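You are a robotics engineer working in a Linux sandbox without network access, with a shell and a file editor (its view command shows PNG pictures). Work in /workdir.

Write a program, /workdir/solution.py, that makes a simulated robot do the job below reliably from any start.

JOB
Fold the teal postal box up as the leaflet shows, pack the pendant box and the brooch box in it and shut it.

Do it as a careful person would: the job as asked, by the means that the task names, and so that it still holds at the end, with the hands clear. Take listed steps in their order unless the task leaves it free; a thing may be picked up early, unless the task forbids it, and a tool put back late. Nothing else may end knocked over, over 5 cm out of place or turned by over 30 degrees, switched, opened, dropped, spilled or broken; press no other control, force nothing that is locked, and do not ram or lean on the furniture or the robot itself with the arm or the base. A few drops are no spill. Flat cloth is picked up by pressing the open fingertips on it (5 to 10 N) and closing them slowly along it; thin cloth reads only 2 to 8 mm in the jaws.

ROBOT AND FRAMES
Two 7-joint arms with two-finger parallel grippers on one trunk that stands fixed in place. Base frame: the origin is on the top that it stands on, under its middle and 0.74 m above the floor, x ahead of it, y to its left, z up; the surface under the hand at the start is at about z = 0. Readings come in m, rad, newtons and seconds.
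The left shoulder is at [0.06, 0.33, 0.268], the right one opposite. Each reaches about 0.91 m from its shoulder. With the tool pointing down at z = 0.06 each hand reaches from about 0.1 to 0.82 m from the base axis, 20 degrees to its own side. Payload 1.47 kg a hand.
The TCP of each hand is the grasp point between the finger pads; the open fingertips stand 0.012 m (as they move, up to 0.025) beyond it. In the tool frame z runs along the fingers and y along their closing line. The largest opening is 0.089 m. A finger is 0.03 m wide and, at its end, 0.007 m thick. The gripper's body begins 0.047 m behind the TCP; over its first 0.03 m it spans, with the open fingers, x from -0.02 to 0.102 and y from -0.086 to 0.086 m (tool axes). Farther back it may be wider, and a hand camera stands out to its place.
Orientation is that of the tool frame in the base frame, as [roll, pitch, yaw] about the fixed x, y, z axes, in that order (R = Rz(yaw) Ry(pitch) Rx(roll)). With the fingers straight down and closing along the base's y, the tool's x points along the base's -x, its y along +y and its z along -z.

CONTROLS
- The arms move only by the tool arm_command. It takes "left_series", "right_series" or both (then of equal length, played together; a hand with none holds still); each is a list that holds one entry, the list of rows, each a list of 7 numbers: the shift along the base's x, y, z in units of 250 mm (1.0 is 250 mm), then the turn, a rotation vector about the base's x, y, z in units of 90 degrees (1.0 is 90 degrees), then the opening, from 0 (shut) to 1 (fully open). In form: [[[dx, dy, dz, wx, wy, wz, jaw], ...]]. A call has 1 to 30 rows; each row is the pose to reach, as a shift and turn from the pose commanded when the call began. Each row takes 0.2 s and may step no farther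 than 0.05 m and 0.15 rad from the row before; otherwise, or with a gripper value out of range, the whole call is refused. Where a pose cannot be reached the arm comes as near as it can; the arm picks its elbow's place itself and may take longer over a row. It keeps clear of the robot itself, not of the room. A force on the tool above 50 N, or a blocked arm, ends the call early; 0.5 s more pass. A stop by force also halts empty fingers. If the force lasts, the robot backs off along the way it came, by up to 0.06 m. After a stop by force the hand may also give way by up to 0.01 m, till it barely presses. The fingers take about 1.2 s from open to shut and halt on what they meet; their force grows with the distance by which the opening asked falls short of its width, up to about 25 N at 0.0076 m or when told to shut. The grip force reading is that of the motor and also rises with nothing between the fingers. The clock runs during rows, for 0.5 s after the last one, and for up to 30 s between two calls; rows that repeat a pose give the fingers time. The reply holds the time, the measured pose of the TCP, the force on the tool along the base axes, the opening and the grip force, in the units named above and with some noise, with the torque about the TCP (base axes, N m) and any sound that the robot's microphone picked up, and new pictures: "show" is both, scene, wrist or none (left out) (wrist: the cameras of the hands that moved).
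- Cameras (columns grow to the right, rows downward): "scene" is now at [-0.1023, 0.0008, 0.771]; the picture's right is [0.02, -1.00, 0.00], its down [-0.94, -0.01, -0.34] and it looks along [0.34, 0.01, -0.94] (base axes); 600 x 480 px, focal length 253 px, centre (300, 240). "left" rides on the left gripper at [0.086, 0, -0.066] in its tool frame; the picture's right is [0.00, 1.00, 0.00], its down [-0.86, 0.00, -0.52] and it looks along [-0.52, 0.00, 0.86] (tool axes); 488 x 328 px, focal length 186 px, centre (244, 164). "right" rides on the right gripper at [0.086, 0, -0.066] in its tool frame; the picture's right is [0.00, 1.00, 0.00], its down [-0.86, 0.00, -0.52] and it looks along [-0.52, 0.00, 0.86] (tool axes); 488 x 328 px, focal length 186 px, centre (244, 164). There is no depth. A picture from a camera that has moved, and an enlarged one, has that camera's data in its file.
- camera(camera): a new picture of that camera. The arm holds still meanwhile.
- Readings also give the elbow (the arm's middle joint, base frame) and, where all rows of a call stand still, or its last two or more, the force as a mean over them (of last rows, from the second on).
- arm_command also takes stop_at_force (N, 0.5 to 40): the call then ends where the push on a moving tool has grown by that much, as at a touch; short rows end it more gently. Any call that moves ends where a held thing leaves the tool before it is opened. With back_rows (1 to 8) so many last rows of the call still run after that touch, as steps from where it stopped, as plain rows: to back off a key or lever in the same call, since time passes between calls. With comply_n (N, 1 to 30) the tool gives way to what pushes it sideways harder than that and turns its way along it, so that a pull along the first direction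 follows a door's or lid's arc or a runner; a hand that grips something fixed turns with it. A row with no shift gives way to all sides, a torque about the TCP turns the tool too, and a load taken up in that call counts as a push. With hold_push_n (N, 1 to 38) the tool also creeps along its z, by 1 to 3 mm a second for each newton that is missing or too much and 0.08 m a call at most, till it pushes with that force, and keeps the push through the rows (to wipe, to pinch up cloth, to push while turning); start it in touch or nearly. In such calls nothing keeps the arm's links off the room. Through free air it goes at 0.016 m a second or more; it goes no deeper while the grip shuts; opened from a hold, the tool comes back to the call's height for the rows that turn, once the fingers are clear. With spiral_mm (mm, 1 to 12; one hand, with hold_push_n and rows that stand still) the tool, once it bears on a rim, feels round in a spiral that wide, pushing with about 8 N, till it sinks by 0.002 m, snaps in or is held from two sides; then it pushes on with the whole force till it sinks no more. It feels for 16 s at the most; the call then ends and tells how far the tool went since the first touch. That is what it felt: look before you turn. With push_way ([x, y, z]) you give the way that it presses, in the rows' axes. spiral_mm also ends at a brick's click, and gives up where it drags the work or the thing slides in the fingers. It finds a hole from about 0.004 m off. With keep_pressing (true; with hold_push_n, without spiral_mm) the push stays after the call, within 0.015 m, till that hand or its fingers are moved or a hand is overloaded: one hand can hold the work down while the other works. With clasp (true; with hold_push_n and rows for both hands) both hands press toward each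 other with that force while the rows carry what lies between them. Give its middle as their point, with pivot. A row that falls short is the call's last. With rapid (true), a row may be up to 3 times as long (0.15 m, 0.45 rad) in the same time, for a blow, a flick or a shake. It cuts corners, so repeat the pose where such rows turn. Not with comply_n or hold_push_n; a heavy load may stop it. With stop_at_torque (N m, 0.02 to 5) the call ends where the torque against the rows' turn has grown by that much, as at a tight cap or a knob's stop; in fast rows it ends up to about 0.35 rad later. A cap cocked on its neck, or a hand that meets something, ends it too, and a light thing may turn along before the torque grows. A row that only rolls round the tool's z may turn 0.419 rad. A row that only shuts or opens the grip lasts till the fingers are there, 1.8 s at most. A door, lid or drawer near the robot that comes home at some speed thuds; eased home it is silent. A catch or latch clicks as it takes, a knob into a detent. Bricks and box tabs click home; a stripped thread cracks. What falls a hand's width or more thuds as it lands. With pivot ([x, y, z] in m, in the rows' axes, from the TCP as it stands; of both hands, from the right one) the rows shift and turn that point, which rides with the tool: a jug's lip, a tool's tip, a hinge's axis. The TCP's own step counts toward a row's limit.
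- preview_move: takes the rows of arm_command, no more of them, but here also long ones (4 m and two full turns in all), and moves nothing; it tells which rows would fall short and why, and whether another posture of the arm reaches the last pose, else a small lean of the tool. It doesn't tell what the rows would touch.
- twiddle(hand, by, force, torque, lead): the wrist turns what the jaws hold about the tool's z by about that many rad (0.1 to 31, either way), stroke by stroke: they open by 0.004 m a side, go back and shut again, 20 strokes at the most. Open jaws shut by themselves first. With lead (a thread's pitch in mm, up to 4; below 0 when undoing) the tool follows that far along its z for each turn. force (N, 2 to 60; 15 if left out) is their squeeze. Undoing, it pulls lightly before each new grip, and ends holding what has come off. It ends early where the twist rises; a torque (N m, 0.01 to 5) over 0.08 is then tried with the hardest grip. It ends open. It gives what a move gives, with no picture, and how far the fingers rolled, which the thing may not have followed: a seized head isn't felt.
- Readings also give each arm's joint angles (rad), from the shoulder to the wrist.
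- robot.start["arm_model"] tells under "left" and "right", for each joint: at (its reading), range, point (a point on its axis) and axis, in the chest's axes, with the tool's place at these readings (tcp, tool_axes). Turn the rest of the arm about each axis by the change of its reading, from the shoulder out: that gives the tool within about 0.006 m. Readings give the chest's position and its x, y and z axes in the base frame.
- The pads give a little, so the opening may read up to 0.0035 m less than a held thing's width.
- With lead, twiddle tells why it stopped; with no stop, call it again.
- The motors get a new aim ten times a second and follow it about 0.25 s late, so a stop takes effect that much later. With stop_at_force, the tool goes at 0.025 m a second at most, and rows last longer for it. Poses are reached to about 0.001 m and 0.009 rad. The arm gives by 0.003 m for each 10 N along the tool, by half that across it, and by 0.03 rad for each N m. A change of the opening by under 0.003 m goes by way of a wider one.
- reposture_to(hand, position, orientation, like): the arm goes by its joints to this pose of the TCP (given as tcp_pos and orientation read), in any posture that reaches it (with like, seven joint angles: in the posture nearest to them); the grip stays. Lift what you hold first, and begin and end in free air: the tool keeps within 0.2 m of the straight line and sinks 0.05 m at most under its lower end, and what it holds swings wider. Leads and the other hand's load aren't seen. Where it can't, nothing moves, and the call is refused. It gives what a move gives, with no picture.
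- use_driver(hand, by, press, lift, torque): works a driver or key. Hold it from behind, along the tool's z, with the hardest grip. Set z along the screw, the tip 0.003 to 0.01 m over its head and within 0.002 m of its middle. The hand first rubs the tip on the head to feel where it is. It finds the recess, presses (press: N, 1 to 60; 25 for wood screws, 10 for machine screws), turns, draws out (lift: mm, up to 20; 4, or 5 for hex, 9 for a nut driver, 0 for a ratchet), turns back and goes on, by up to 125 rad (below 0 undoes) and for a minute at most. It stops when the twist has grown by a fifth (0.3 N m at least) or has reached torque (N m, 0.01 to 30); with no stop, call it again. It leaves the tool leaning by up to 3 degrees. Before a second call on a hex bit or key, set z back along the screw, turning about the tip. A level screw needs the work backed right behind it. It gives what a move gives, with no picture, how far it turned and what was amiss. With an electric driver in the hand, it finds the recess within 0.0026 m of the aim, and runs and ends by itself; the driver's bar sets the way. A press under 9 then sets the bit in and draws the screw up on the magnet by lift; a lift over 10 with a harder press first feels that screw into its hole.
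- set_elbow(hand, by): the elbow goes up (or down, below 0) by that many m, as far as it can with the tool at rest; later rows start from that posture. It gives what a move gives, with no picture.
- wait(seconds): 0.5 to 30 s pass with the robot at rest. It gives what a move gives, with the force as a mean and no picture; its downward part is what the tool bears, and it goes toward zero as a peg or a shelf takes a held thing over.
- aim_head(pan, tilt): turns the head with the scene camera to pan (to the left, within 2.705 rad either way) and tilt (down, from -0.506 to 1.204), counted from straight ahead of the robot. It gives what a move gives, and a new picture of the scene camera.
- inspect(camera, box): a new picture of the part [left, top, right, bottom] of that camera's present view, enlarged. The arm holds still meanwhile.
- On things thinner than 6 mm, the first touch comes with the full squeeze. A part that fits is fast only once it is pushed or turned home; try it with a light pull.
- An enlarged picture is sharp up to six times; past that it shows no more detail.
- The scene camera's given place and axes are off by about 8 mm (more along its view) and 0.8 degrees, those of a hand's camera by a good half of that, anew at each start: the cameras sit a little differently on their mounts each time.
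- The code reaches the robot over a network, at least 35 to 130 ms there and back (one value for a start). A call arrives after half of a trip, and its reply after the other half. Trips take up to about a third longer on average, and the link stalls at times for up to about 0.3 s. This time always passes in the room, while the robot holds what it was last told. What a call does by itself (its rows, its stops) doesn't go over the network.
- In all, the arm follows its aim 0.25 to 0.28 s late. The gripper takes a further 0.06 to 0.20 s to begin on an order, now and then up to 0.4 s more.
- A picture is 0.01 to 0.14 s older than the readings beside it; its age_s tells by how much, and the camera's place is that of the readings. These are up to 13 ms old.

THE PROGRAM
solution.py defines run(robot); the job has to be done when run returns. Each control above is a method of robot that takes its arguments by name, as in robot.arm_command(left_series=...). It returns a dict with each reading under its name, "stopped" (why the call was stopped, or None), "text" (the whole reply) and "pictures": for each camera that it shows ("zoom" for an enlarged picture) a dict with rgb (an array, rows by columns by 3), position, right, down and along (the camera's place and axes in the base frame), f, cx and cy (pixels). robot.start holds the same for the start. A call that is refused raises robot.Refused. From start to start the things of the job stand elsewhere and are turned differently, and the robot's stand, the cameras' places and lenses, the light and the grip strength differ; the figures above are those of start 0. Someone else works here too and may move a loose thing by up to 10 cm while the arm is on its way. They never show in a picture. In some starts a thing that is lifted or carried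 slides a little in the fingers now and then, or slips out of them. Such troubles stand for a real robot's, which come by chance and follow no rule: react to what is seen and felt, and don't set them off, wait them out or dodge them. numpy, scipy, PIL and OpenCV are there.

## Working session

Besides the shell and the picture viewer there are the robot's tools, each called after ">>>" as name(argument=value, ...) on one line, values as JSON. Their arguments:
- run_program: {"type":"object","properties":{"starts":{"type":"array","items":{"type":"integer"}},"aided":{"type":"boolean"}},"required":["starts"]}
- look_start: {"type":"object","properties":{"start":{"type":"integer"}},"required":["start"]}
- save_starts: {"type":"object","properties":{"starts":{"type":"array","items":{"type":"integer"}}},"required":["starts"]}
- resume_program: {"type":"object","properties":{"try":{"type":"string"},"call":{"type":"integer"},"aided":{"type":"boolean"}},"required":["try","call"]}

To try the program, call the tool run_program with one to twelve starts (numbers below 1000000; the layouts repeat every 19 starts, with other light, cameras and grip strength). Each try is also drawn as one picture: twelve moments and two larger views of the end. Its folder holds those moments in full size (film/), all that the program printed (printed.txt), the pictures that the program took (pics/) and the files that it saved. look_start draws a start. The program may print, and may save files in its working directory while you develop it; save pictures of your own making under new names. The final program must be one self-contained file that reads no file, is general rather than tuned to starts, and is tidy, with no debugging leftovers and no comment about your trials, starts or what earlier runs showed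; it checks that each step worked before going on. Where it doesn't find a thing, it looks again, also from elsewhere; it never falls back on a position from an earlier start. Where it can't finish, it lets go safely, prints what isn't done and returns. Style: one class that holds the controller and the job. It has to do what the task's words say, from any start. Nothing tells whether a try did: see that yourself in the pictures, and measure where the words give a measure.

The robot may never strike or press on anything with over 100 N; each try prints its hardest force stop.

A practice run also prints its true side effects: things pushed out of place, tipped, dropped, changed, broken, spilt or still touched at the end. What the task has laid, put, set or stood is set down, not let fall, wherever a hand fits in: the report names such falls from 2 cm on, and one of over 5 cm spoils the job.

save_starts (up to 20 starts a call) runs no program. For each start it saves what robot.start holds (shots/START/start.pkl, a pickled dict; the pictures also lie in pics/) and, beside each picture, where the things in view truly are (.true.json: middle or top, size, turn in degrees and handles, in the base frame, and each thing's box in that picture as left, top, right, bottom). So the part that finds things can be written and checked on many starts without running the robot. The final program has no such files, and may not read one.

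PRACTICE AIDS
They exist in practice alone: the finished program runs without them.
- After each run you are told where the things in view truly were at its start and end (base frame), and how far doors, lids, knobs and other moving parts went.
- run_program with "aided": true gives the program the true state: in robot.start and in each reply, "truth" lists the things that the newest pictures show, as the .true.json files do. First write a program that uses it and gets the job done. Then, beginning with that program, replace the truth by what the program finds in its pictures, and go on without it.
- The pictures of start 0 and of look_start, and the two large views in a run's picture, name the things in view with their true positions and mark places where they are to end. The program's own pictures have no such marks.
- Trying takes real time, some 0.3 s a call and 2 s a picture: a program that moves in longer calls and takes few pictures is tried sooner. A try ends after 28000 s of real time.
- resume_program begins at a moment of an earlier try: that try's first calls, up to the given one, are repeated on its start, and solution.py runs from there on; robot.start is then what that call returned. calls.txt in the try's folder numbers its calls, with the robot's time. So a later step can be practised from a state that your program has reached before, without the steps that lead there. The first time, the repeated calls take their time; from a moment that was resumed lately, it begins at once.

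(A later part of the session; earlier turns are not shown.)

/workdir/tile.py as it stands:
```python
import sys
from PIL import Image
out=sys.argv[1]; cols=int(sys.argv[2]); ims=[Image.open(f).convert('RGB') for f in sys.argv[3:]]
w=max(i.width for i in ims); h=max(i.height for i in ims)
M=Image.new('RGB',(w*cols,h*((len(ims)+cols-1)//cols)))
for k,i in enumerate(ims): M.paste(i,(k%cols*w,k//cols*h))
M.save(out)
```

View /workdir/pics/a.png

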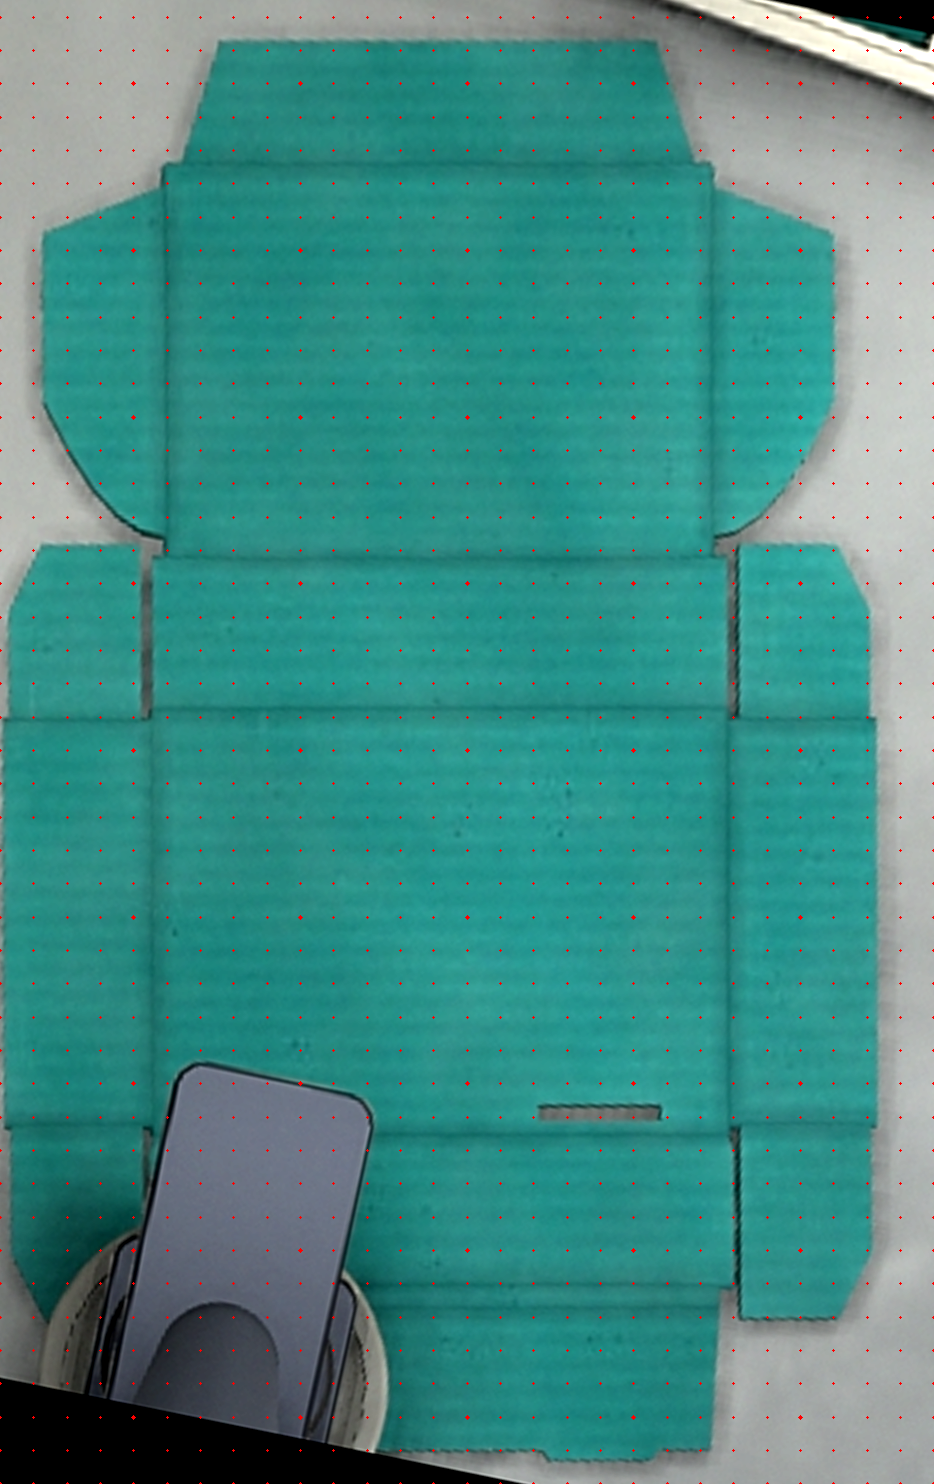

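```bash
cd /workdir && ls && cat lib0.py && cat kin.py && cat lib1.py && cat exp.py
```

```text
dims.py
exp.py
gv.py
kin.py
kin_test.py
lib0.py
lib1.py
mk.sh
model.py
mosaic.py
outline.py
pics
runs
shots
solution.py
start0
tile.py
topview.py
import numpy as np, pickle, time
from scipy.spatial.transform import Rotation as Rot
np.set_printoptions(precision=4, suppress=True, linewidth=200)
HANDS=('left','right')
def Rz(a): return Rot.from_rotvec([0,0,a]).as_matrix()
def Rv(v): return Rot.from_rotvec(v).as_matrix()
def down(yaw):
    "tool down, tool x (camera side) along yaw"
    return Rz(yaw)@np.diag([1.,-1,-1])
class Rig:
    def __init__(s,robot):
        s.robot=robot; s.r=robot.start; s.cmd={}; s.n=0
        for h in HANDS: s.cmd[h]=s.meas(h)+[min(1,s.r[h+'_gripper_width']/0.089)]
    def meas(s,h):
        return [np.array(s.r[h+'_tcp_pos']),Rot.from_euler('xyz',s.r[h+'_orientation']).as_matrix()]
    def call(s,name,**k):
        s.n+=1
        r=getattr(s.robot,name)(**k)
        if 'left_tcp_pos' in r: s.r=r
        return r
    def go(s,left=None,right=None,step=0.04,turn=0.13,hold=0,**k):
        "left/right: lists of (p,R,jaw) way points (None keeps)"
        W={h:w for h,w in (('left',left),('right',right)) if w is not None}
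        W={h:(w if isinstance(w,list) else [w]) for h,w in W.items()}
        cur={h:list(s.cmd[h]) for h in W}; rows={h:[] for h in W}
        for i in range(max(map(len,W.values()))):
            n=1; tg={}
            for h in W:
                w=W[h][min(i,len(W[h])-1)]
                tg[h]=[c if x is None else np.array(x,float) for c,x in zip(cur[h],w)]
                n=max(n,np.linalg.norm(tg[h][0]-cur[h][0])/step,np.linalg.norm(Rot.from_matrix(tg[h][1]@cur[h][1].T).as_rotvec())/turn)
            n=int(np.ceil(n-1e-9))
            for h in W:
                w=Rot.from_matrix(tg[h][1]@cur[h][1].T).as_rotvec()
                for j in range(1,n+1):
                    t=j/n; rows[h].append([cur[h][0]*(1-t)+tg[h][0]*t,Rv(w*t)@cur[h][1],float(cur[h][2]*(1-t)+tg[h][2]*t)])
                cur[h]=tg[h]
        for h in W: rows[h]+= [rows[h][-1]]*hold
        N=len(next(iter(rows.values()))); show=k.pop('show',None)
        for a in range(0,N,30):
            kk=dict(k)
            if show and a+30>=N: kk['show']=show
            for h in W:
                p0,R0,_=s.cmd[h]
                ser=[]; prev=np.zeros(3)
                for p,R,j in rows[h][a:a+30]:
                    w=Rot.from_matrix(R@R0.T).as_rotvec()
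                    ser.append([*((p-p0)/0.25).tolist(),*(w/(np.pi/2)).tolist(),float(np.clip(j,0,1))])
                kk[h+'_series']=[ser]
            r=s.call('arm_command',**kk)
            for h in W: s.cmd[h]=list(rows[h][min(a+29,N-1)])
            if r['stopped']:
                print('STOP',s.n,r['stopped'])
                for h in W: s.cmd[h][:2]=s.meas(h)
                return r
        return r
    def rep(s,tag=''):
        out=f'[{s.n}] {tag} t={s.r["time"]}'
        for h in HANDS:
            p,R=s.meas(h); e=(p-s.cmd[h][0])*1000
            out+=f'\n   {h[0]} p={p} err={e.round(1)} ea={np.linalg.norm(Rot.from_matrix(R@s.cmd[h][1].T).as_rotvec()):.3f} F={s.r[h+"_force"]} w={s.r[h+"_gripper_width"]} q={s.r[h+"_joint angles"]}'
        print(out)
    def extra(s,r):
        for l in r['text'].split('\n'):
            if not l.startswith(('time','left_','right_','chest','head','left joints','right joints','stops so')): print('   !',l)
def tiplen(jaw):
    return 0.012+np.sqrt(0.055**2-(0.035465-0.0445*(1-jaw))**2)-0.042039
def truth(r):
    return {t['name'].replace('teal postal box','').strip() or 'box':t for t in r.get('truth',[])}
def angles(r):
    T=truth(r)
    s=', '.join(f"{''.join(w[0] for w in k.split()) if k not in('lid','left lid wing','right lid wing') else k.replace(' lid ','').replace('eft','').replace('ight','')}={t['now']:.0f}" for k,t in sorted(T.items()) if 'now' in t and abs(t['now'])>0.9)
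    if 'box' in T: s+=" | "+' '.join(f"{x*1000:.0f}" for x in T['box']['centre'])+f" y{T['box']['yaw']:.0f} t{T['box']['tilt']}"
    return s
def rodr(a,t):
    K=np.array([[0,-a[2],a[1]],[a[2],0,-a[0]],[-a[1],a[0],0]])
    return np.eye(3)+np.sin(t)*K+(1-np.cos(t))*K@K
def logR(R):
    return Rot.from_matrix(R).as_rotvec()
class Arm:
    def __init__(s,m,side):
        s.P=np.array(m['point'])+[0,0,0.268]; s.A=np.array(m['axis']); s.A/=np.linalg.norm(s.A,axis=1)[:,None]
        s.at=np.array(m['at']); s.lim=np.array(m['range']); s.tcp=np.array(m['tcp'])+[0,0,0.268]; s.R0=np.array(m['tool_axes']).T; s.side=side
    def fk(s,q):
        R=np.eye(3); t=np.zeros(3); P=np.zeros((7,3)); A=np.zeros((7,3))
        for i in range(7):
            P[i]=R@s.P[i]+t; A[i]=R@s.A[i]
            Ri=rodr(s.A[i],q[i]-s.at[i]); t=t+R@(s.P[i]-Ri@s.P[i]); R=R@Ri
        return P,A,R@s.tcp+t,R@s.R0
    def jac(s,q):
        P,A,p,R=s.fk(q)
        return np.vstack([np.cross(A,p-P).T,A.T]),p,R
    def ik(s,p,R,q,q3=None,n=60):
        q=np.array(q,float)
        for _ in range(n):
            J,p0,R0=s.jac(q); e=np.r_[p-p0,logR(R@R0.T)]
            if q3 is not None:
                J=np.vstack([J,np.eye(7)[2]]); e=np.r_[e,q3-q[2]]
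            if np.abs(e).max()<1e-5: break
            dq=J.T@np.linalg.solve(J@J.T+1e-6*np.eye(len(e)),e)
            q+=dq*min(1,0.3/np.abs(dq).max())
        return q
    def upright(s,p,R):
        "solution with the elbow in the upright plane"
        w=p-R[:,2]*0.247; az=np.arctan2(w[1]-0.33*s.side,w[0]-0.06)
        yaw=np.arctan2(R[1,0],R[0,0]); rel=(yaw-az+np.pi)%(2*np.pi)-np.pi
        return s.ik(p,R,[-s.side*az,-0.1,0,2.3,0,0.9,s.side*rel],q3=0)
    def elbow_out(s,q):
        P,A,_,_=s.fk(q); return P[3]+s.side*A[3]*0.075
class G(Rig):
    def __init__(s,robot,m=None):
        super().__init__(robot)
        m=MODEL
        s.arm={'left':Arm(m['left'],1),'right':Arm(m['right'],-1)}
    def repost(s,h,p,R,q3=0):
        p=np.array(p,float); a=s.arm[h]; q=a.upright(p,R)
        if q3: q=a.ik(p,R,q,q3=q3)
        r=s.call('reposture_to',hand=h,position=p.tolist(),orientation=Rot.from_matrix(R).as_euler('xyz').tolist(),like=q.tolist())
        s.cmd[h][:2]=[p,R]
        if r['stopped']: print('STOP',r['stopped'])
        return r
    def frame(s,x,y,yaw):
        s.c=np.array([x,y,0.]); s.yaw=yaw; s.B=Rz(yaw)
    def W(s,u,v,z,R,jaw):
        "way point from the fingertip middle in box coordinates (mm)"
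        Rw=s.B@R
        return (s.c+s.B@np.array([u,v,z])/1000-Rw[:,2]*tiplen(jaw),Rw,jaw)
    def tip(s,h):
        p,R=s.meas(h); return (s.B.T@(p+R[:,2]*tiplen(s.r[h+'_gripper_width']/0.089)-s.c)*1000).round(1)
    def F(s,h): return (s.B.T@np.array(s.r[h+'_force'])).round(1)
    def st(s,tag,cam='scene',wait=0.8,hands=HANDS):
        if wait: s.call('wait',seconds=wait)
        t=' '.join(f"{h[0]}:{s.tip(h)} F{s.F(h)} w{s.r[h+'_gripper_width']*1000:.0f}" for h in hands)
        a=''
        if cam:
            r=s.call('camera',camera=cam); a=angles(r)
        print(f'[{s.n}] {tag}',t,a)
D=np.radians
def true_frame(r):
    T=truth(r); b=T['box']; c=np.array(b['centre'][:2]); yaw=D(b['yaw'])
    M={'left side':(-86.5,0),'right side':(86.5,0),'back wall':(0,64),'front wall':(0,-64)}
    ax=[]
    A=[(0,0)];Bp=[c]
    for k,m in M.items():
        if k in T: A.append(m); Bp.append(T[k]['pivot'][:2])
    A=np.array(A)/1000; Bp=np.array(Bp); R=Rz(yaw)[:2,:2]
    c=(Bp-A@R.T).mean(0)
    return c[0],c[1],yaw
def run(robot):
    g=G(robot)
    g.frame(0.32,-0.03,D(90))
    H=down(D(180)); P=down(0)
    g.repost('left',[0.36,0.16,0.2],down(D(90))); 
    g.repost('right',[0.32,-0.10,0.06],down(D(-90)))
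    Rl=Rv([0,D(59),0])@P
    g.go(left=g.W(70,0,170,Rl,1),right=g.W(-70,0,30,H,1)); g.rep()
    out=[]
    for j,yaw in ((1,180),(0.5,180),(0,180),(0,270),(1,270)):
        g.go(right=g.W(-70,0,30,down(D(yaw)),j),hold=7)
        for box in ([0,0,488,328],[144,30,344,164],[194,60,294,127]):
            r=g.call('inspect',camera='left',box=box); out.append((r['pictures']['zoom'],g.meas('right'),g.r['right_gripper_width']))
    pickle.dump(out,open('grip.pkl','wb'))
```

View /workdir/start0/pics/000_scene.png

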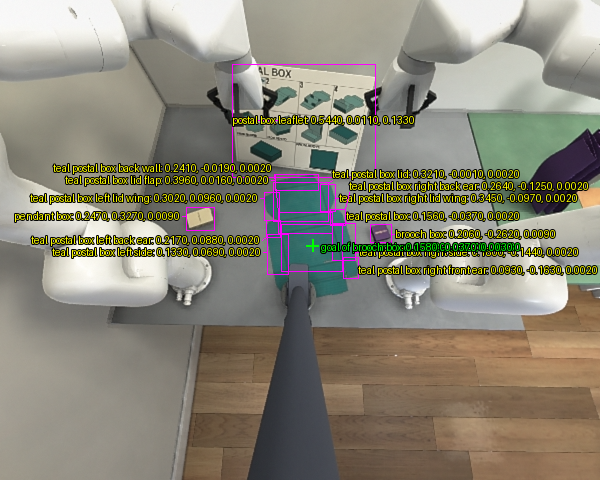

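```bash
cd /workdir && ls pics runs runs/011* runs/011*/pics | head -100; cat shots/0/pics/000_scene.true.json | head -c 5000
```

```text
pics:
a.png
mosaic0.png
mosaic1.png
top0.png
top1.png

runs:
002_start1
003_start0
004_start0
005_start18
006_start18
007_start18
008_start18
009_start18
010_start18
011_start18
012_start18

runs/011_start18:
calls.txt
film
film.png
pics
printed.txt
solution.py

runs/011_start18/pics:
011_right.json
011_right.png
012_right.json
012_right.png
022_left.json
022_left.png
025_left.json
025_left.png
029_left.json
029_left.png
032_left.json
032_left.png
036_left.json
036_left.png
040_left.json
040_left.png
044_left.json
044_left.png
047_left.json
047_left.png
051_left.json
051_left.png
055_left.json
055_left.png
058_left.json
058_left.png
061_left.json
061_left.png
065_left.json
065_left.png
069_left.json
069_left.png
072_left.json
072_left.png
076_left.json
076_left.png
080_left.json
080_left.png
084_left.json
084_left.png
087_left.json
087_left.png
090_left.json
090_left.png
093_left.json
093_left.png
097_left.json
097_left.png
100_left.json
100_left.png
103_scene.json
103_scene.png
107_zoom.json
107_zoom.png
109_zoom.json
109_zoom.png
112_zoom.json
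112_zoom.png
{"time_s": 0.0, "things": [{"name": "teal postal box", "centre": [0.156, -0.037, 0.002], "size": [0.173, 0.128, 0.003], "yaw": -78.0, "tilt": 0, "foot_top_z": [0.0, 0.003], "box": [281, 224, 342, 271]}, {"name": "pendant box", "centre": [0.247, 0.327, 0.009], "size": [0.052, 0.078, 0.018], "yaw": -158.0, "tilt": 0, "foot_top_z": [0.0, 0.018], "box": [186, 207, 214, 230]}, {"name": "teal postal box inside", "top": [0.158, -0.037, 0.003], "size": [0.146, 0.091], "yaw": -78.0}, {"name": "brooch box", "centre": [0.206, -0.262, 0.009], "size": [0.05, 0.05, 0.018], "yaw": -75.0, "tilt": 0, "foot_top_z": [0.0, 0.018], "box": [370, 224, 391, 242]}, {"name": "postal box leaflet", "centre": [0.544, 0.011, 0.133], "size": [0.42, 0.193, 0.265], "yaw": -98.0, "tilt": 0, "foot_top_z": [0.0, 0.265], "box": [232, 64, 375, 177]}, {"name": "teal postal box lid flap", "centre": [0.396, 0.016, 0.002], "handles": [[0.406, 0.018, 0.002]], "moves": "turns", "axis": [0.22, -0.98, 0.0], "pivot": [0.378, 0.012, 0.002], "now": 0.0, "shut_open": [90.0, 0.0], "box": [275, 174, 318, 190]}, {"name": "teal postal box left lid wing", "centre": [0.302, 0.096, 0.002], "handles": [[0.309, 0.11, 0.002]], "moves": "turns", "axis": [0.98, 0.22, 0.0], "pivot": [0.303, 0.079, 0.002], "now": 0.0, "shut_open": [90.0, 0.0], "box": [264, 192, 279, 220]}, {"name": "teal postal box right lid wing", "centre": [0.345, -0.097, 0.002], "handles": [[0.357, -0.107, 0.002]], "moves": "turns", "axis": [-0.98, -0.22, 0.0], "pivot": [0.338, -0.081, 0.002], "now": 0.0, "shut_open": [90.0, 0.0], "box": [320, 184, 335, 211]}, {"name": "teal postal box lid", "centre": [0.321, -0.001, 0.002], "moves": "turns", "axis": [0.22, -0.98, 0.0], "pivot": [0.263, -0.014, 0.002], "now": -0.0, "shut_open": [90.0, 0.0], "box": [273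, 182, 328, 221]}, {"name": "teal postal box right back ear", "centre": [0.264, -0.125, 0.002], "handles": [[0.282, -0.117, 0.002]], "moves": "turns", "axis": [0.22, -0.98, 0.0], "pivot": [0.239, -0.131, 0.002], "now": 0.0, "shut_open": [90.0, 0.0], "box": [330, 209, 345, 225]}, {"name": "teal postal box left back ear", "centre": [0.217, 0.088, 0.002], "handles": [[0.237, 0.083, 0.002]], "moves": "turns", "axis": [0.22, -0.98, 0.0], "pivot": [0.192, 0.083, 0.002], "now": 0.0, "shut_open": [90.0, 0.0], "box": [266, 220, 280, 237]}, {"name": "teal postal box back wall", "centre": [0.241, -0.019, 0.002], "moves": "turns", "axis": [0.22, -0.98, 0.0], "pivot": [0.219, -0.023, 0.002], "now": -0.0, "shut_open": [90.0, 0.0], "box": [278, 212, 332, 233]}, {"name": "teal postal box right side", "centre": [0.18, -0.144, 0.002], "moves": "turns", "axis": [-0.98, -0.22, 0.0], "pivot": [0.175, -0.122, 0.002], "now": 0.0, "shut_open": [90.0, 0.0], "box": [332, 223, 355, 260]}, {"name": "teal postal box left side", "centre": [0.133, 0.069, 0.002], "moves": "turns", "axis": [0.98, 0.22, 0.0], "pivot": [0.138, 0.047, 0.002], "now": 0.0, "shut_open": [90.0, 0.0], "box": [267, 234, 288, 274]}, {"name": "teal postal box right front ear", "centre": [0.093, -0.163, 0.002], "handles": [[0.07, -0.164, 0.002]], "moves": "turns", "axis": [-0.22, 0.98, 0.0], "pivot": [0.121, -0.158, 0.002], "now": -0.0, "shut_open": [90.0, 0.0], "box": [343, 257, 358, 278]}]}
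```

```bash
cd /workdir && ls runs/002_start1/pics runs/003_start0/pics runs/004_start0/pics; cat runs/011_start18/solution.py | tail -50; cat runs/011_start18/printed.txt | tail -40
```

```text
runs/002_start1/pics:
000_left.json
000_left.png
000_right.json
000_right.png
000_scene.json
000_scene.png

runs/003_start0/pics:
000_left.json
000_left.png
000_right.json
000_right.png
000_scene.json
000_scene.png
001_left.json
001_left.png
001_right.json
001_right.png
001_scene.json
001_scene.png
002_zoom.json
002_zoom.png
003_zoom.json
003_zoom.png
004_zoom.json
004_zoom.png
005_zoom.json
005_zoom.png
006_zoom.json
006_zoom.png
007_zoom.json
007_zoom.png
008_zoom.json
008_zoom.png

runs/004_start0/pics:
000_left.json
000_left.png
000_right.json
000_right.png
000_scene.json
000_scene.png
002_right.json
002_right.png
002_scene.json
002_scene.png
003_right.json
003_right.png
003_scene.json
003_scene.png
004_scene.json
004_scene.png
005_scene.json
005_scene.png
        a=''
        if cam:
            r=s.call('camera',camera=cam); a=angles(r)
        print(f'[{s.n}] {tag}',t,a)
D=np.radians
def true_frame(r):
    T=truth(r); b=T['box']; c=np.array(b['centre'][:2]); yaw=D(b['yaw'])
    M={'left side':(-86.5,0),'right side':(86.5,0),'back wall':(0,64),'front wall':(0,-64)}
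    ax=[]
    A=[(0,0)];Bp=[c]
    for k,m in M.items():
        if k in T: A.append(m); Bp.append(T[k]['pivot'][:2])
    A=np.array(A)/1000; Bp=np.array(Bp); R=Rz(yaw)[:2,:2]
    c=(Bp-A@R.T).mean(0)
    return c[0],c[1],yaw
def run(robot):
    g=G(robot); L=('left',)
    g.frame(*true_frame(g.call('camera',camera='right')))
    H=down(D(180)); P=down(0)
    Ht=Rv([0,D(-10),0])@H
    g.go(right=[g.W(-50,0,20,H,1),g.W(-50,0,8,H,1),g.W(-50,0,-4,H,1)],step=0.01)
    g.go(left=[g.W(152,0,30,P,1)]);g.go(left=[g.W(152,0,0.5,P,1)],step=0.01)
    g.go(left=g.W(141,0,0.5,P,1),step=0.002); g.st('edge',None)
    for z in (5,10,18,26):
        du=45-np.sqrt(45**2-z**2)
        g.go(left=g.W(141-du,0,0.5+z,P,1),step=0.002); g.st(f'z {z}','left',hands=L)
    g.go(left=g.W(152,0,24,P,1),step=0.004);g.st('rel','left',hands=L)
    if truth(g.r)['right side']['now']<5: return
    def pt(th):
        t=D(th)
        if th<=90: return g.W(86.5+15+45*np.cos(t)+1.5*np.sin(t),0,min(33,th*.5),P,1)
        return g.W(86.5+15+33*np.cos(t)+1.5*np.sin(t),0,1.5+33*np.sin(t)-1.5*np.cos(t),P,1)
    g.go(left=g.W(152,0,2,P,1),step=0.01)
    last=0
    for th,dw in ((60,0),(90,0),(90,10),(135,0),(160,0),(178,0),(178,15),(178,0)):
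        a=np.arange(max(10,last/2-10),th,10).tolist()+[th]
        g.go(left=[pt(x) for x in a],step=0.01); g.st(f'th {th}','left',hands=L)
        if dw: g.st('   dwell','left',wait=dw,hands=L)
        a=np.arange(th,max(0,th/2-25),-15).tolist()
        g.go(left=[pt(x) for x in a]+[g.W(150,0,10,P,1)],step=0.02); g.st(f'   released','left',hands=())
        last=th
    g.st('later',wait=15)
    g.go(left=g.W(150,0,100,P,1),right=g.W(-50,0,100,H,1))
    Rl=Rv([0,D(59),0])@P
    g.go(left=g.W(70,0,110,Rl,1),right=g.W(-70,0,150,H,1)); g.rep()
    for j in (1,0):
        g.go(right=g.W(-70,0,150,H,j),hold=2)
        g.call('inspect',camera='left',box=[94,60,394,260])
    g.go(right=g.W(-70,0,150,down(D(270)),0),hold=2)
    g.call('inspect',camera='left',box=[94,60,394,260]); g.rep()
[6] edge l:[146.4   0.9   0.5] F[12.8  0.2  6.2] w89 r:[-48.5  -2.8   2.8] F[-5.   3.7 18.4] w89 
[9] z 5 l:[146.4   1.3   3.7] F[ 8.6 -1.3 -0.9] w89 rs=4 | 291 -21 2 y102 t0
[12] z 10 l:[145.7   1.3   8.1] F[ 8.  -1.1 -1.8] w89 rs=10 | 291 -21 2 y102 t0
[15] z 18 l:[143.7   1.1  15.4] F[11.1 -1.6 -1. ] w89 rs=20 | 291 -21 2 y102 t0
[18] z 26 l:[139.    1.5  24.5] F[13.1 -1.2  3.1] w89 rs=32 | 291 -21 2 y103 t0
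[21] rel l:[151.7   0.6  23.7] F[ 0.1  0.2 -0.4] w89 rs=12 | 291 -21 2 y102 t0
[25] th 60 l:[128.4   0.4  30.7] F[ 7.6 -0.2  5.1] w89 rs=52 | 291 -22 2 y103 t0
[28]    released  rs=25 | 291 -22 2 y102 t0
[31] th 90 l:[104.5   0.3  32.6] F[ 2.7 -1.1  0.5] w89 rs=87 | 291 -21 2 y102 t0
[34]    released  rs=45 | 291 -21 2 y102 t0
[37] th 90 l:[103.7   0.8  32.6] F[ 1.4 -1.   1.1] w89 rs=88 | 291 -21 2 y102 t0
[39]    dwell l:[103.8   0.7  32.5] F[ 1.8 -1.   1.1] w89 rs=88 | 291 -21 2 y102 t0
[42]    released  rs=51 | 292 -21 2 y102 t0
[45] th 135 l:[79.7 -0.7 26.4] F[ 3.2 -1.5  1.3] w89 rs=133 | 292 -21 2 y102 t0
[48]    released  rs=72 | 292 -21 2 y102 t0
[51] th 160 l:[72.9 -1.2 16.9] F[ 8.4 -3.   8.3] w89 rbe=-55, rfe=-55, rs=154 | 292 -21 1 y102 t0
[54]    released  rbe=-25, rfe=-25, rs=84 | 292 -21 2 y102 t0
[57] th 178 l:[70.3 -0.8 12.8] F[16.6  2.9 27.9] w89 rbe=-79, rfe=-77, rs=161 | 292 -21 1 y102 t0
[60]    released  rbe=-41, rfe=-40, rs=92 | 292 -21 2 y102 t0
[63] th 178 l:[70.7 -0.4 12.5] F[16.5  3.4 28.1] w89 rbe=-79, rfe=-78, rs=162 | 292 -21 1 y102 t0
[65]    dwell l:[69.8 -1.  12.5] F[14.5  2.4 29.2] w89 rbe=-79, rfe=-78, rs=161 | 292 -21 1 y102 t0
[68]    released  rbe=-45, rfe=-44, rs=97 | 293 -21 2 y102 t0
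[71] th 178 l:[70.1 -0.5 12.4] F[16.   5.2 29.2] w89 rbe=-79, rfe=-78, rs=162 | 293 -21 1 y102 t0
[74]    released  rbe=-45, rfe=-44, rs=97 | 293 -21 2 y102 t0
[76] later l:[149.1  -1.2   9.5] F[ 0.1 -0.7  0. ] w89 r:[-48.4  -4.5   2.7] F[-2.3  1.3 16.3] w90 rbe=-45, rfe=-44, rs=97 | 293 -21 2 y102 t0
[78]  t=156.5
   l p=[0.2742 0.0578 0.1155] err=[ 0.5 -0.1 -0.7] ea=0.009 F=[-0.4, 0.4, -1.3] w=0.0889 q=[1.084, -0.408, -0.452, 2.985, 2.114, 0.546, 0.398]
   r p=[ 0.3054 -0.0881  0.1622] err=[0.4 1.  0.2] ea=0.008 F=[-0.7, -0.3, -0.1] w=0.0885 q=[0.67, -0.34, 0.106, 2.583, 0.045, 0.895, 2.096]
[84]  t=162.6
   l p=[0.2742 0.0578 0.1158] err=[ 0.5 -0.1 -0.4] ea=0.007 F=[-0.6, -0.2, 0.5] w=0.0889 q=[1.082, -0.408, -0.45, 2.985, 2.107, 0.548, 0.401]
   r p=[ 0.3057 -0.0883  0.1737] err=[ 0.7  0.8 -0.5] ea=0.008 F=[-0.6, -0.2, 0.1] w=0.0 q=[0.913, -0.36, -0.129, 2.56, -0.059, 0.939, 0.611]
```

View /workdir/pics/mosaic0.png

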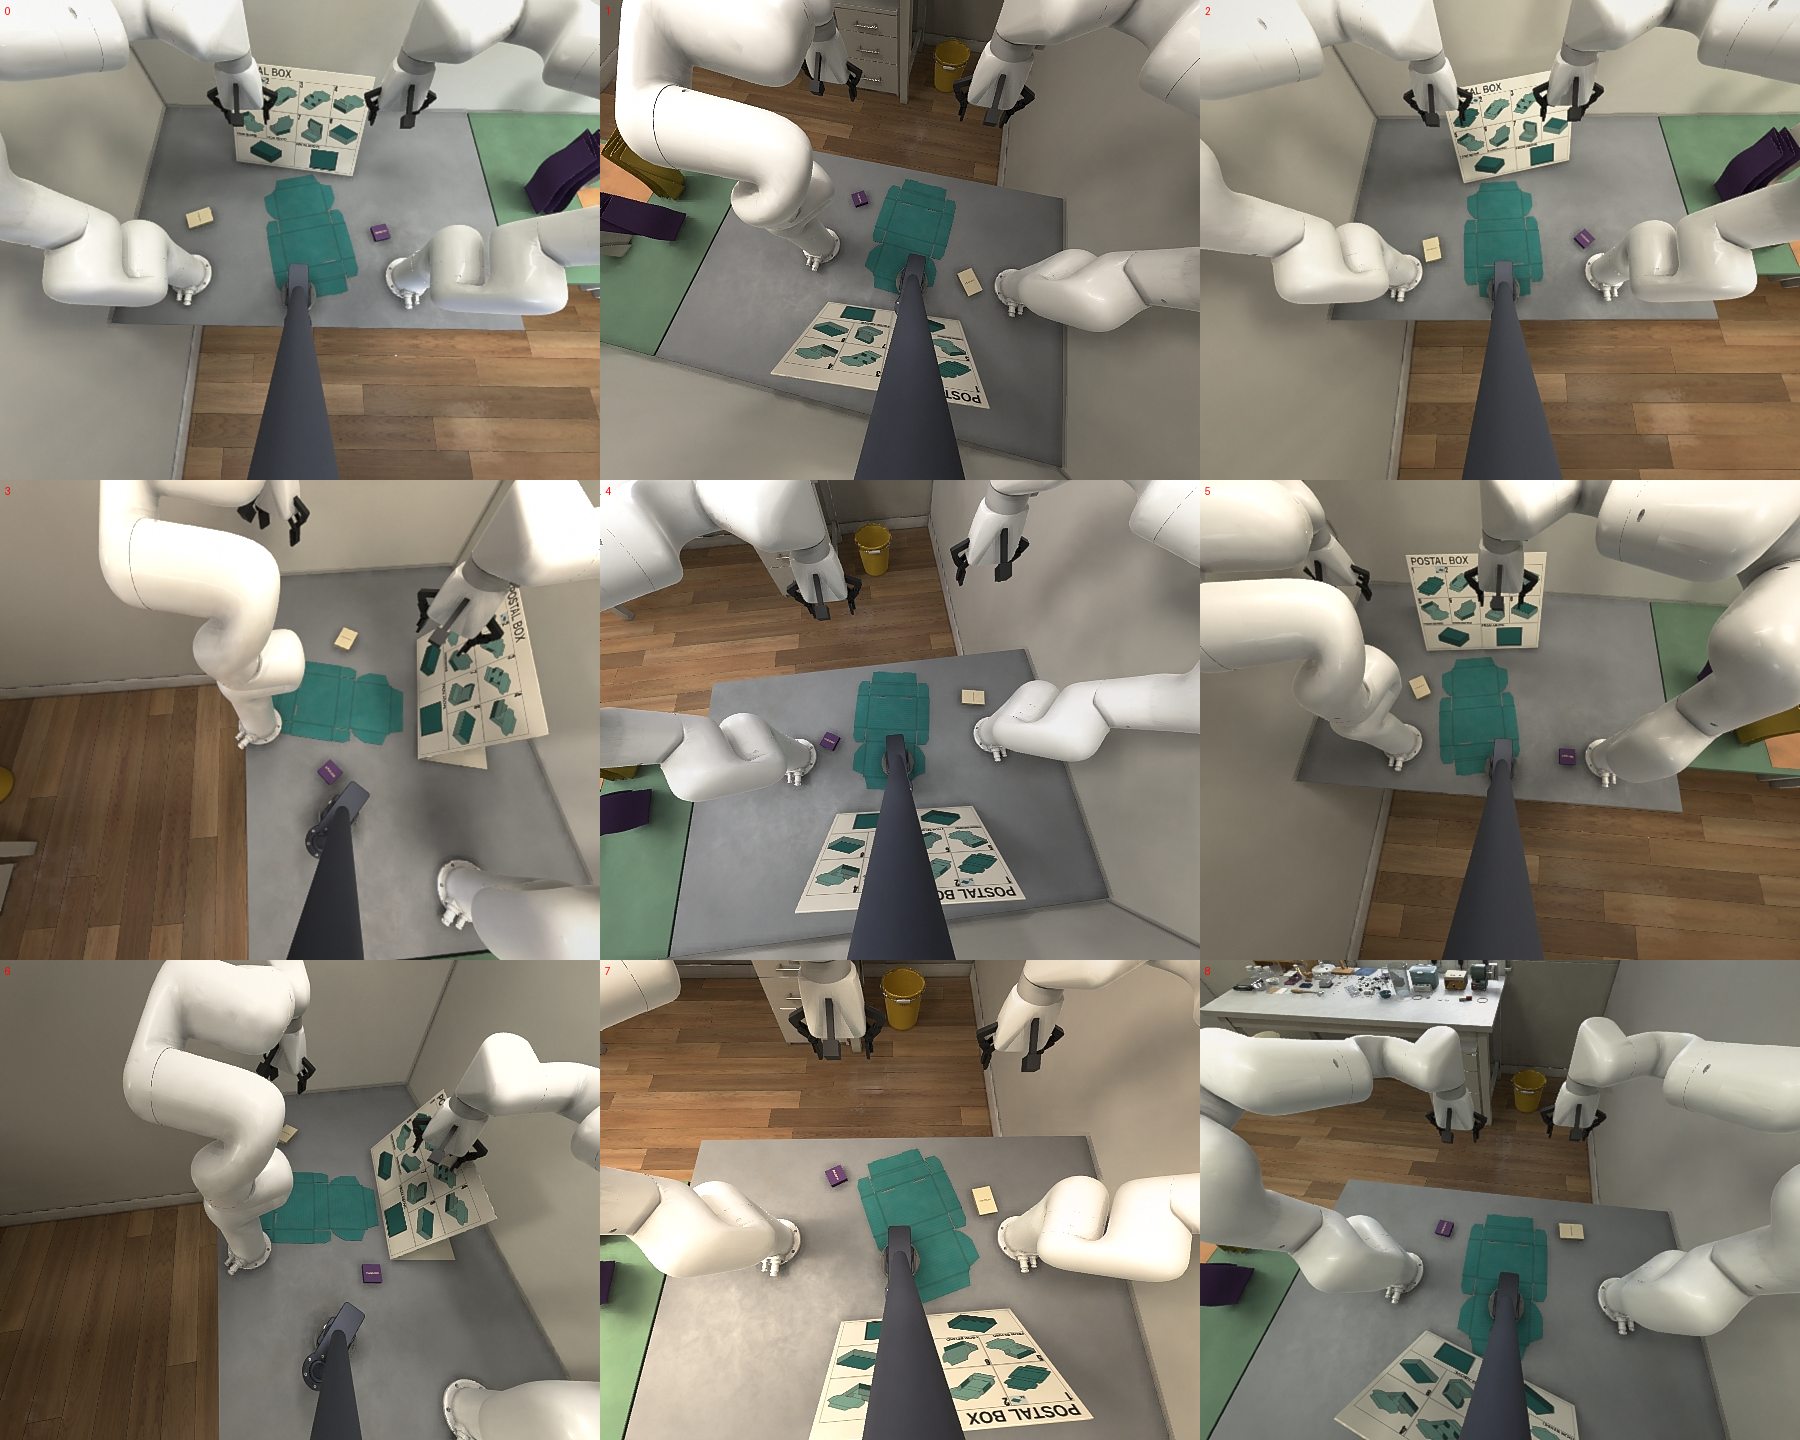

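```bash
cd /workdir && python3 tile.py pics/a.png 3 runs/003_start0/pics/002_zoom.png runs/003_start0/pics/003_zoom.png runs/003_start0/pics/004_zoom.png runs/003_start0/pics/005_zoom.png runs/003_start0/pics/006_zoom.png runs/003_start0/pics/007_zoom.png; python3 -c "
from PIL import Image; print(Image.open('pics/a.png').size)"
```

```text
(1800, 960)
```

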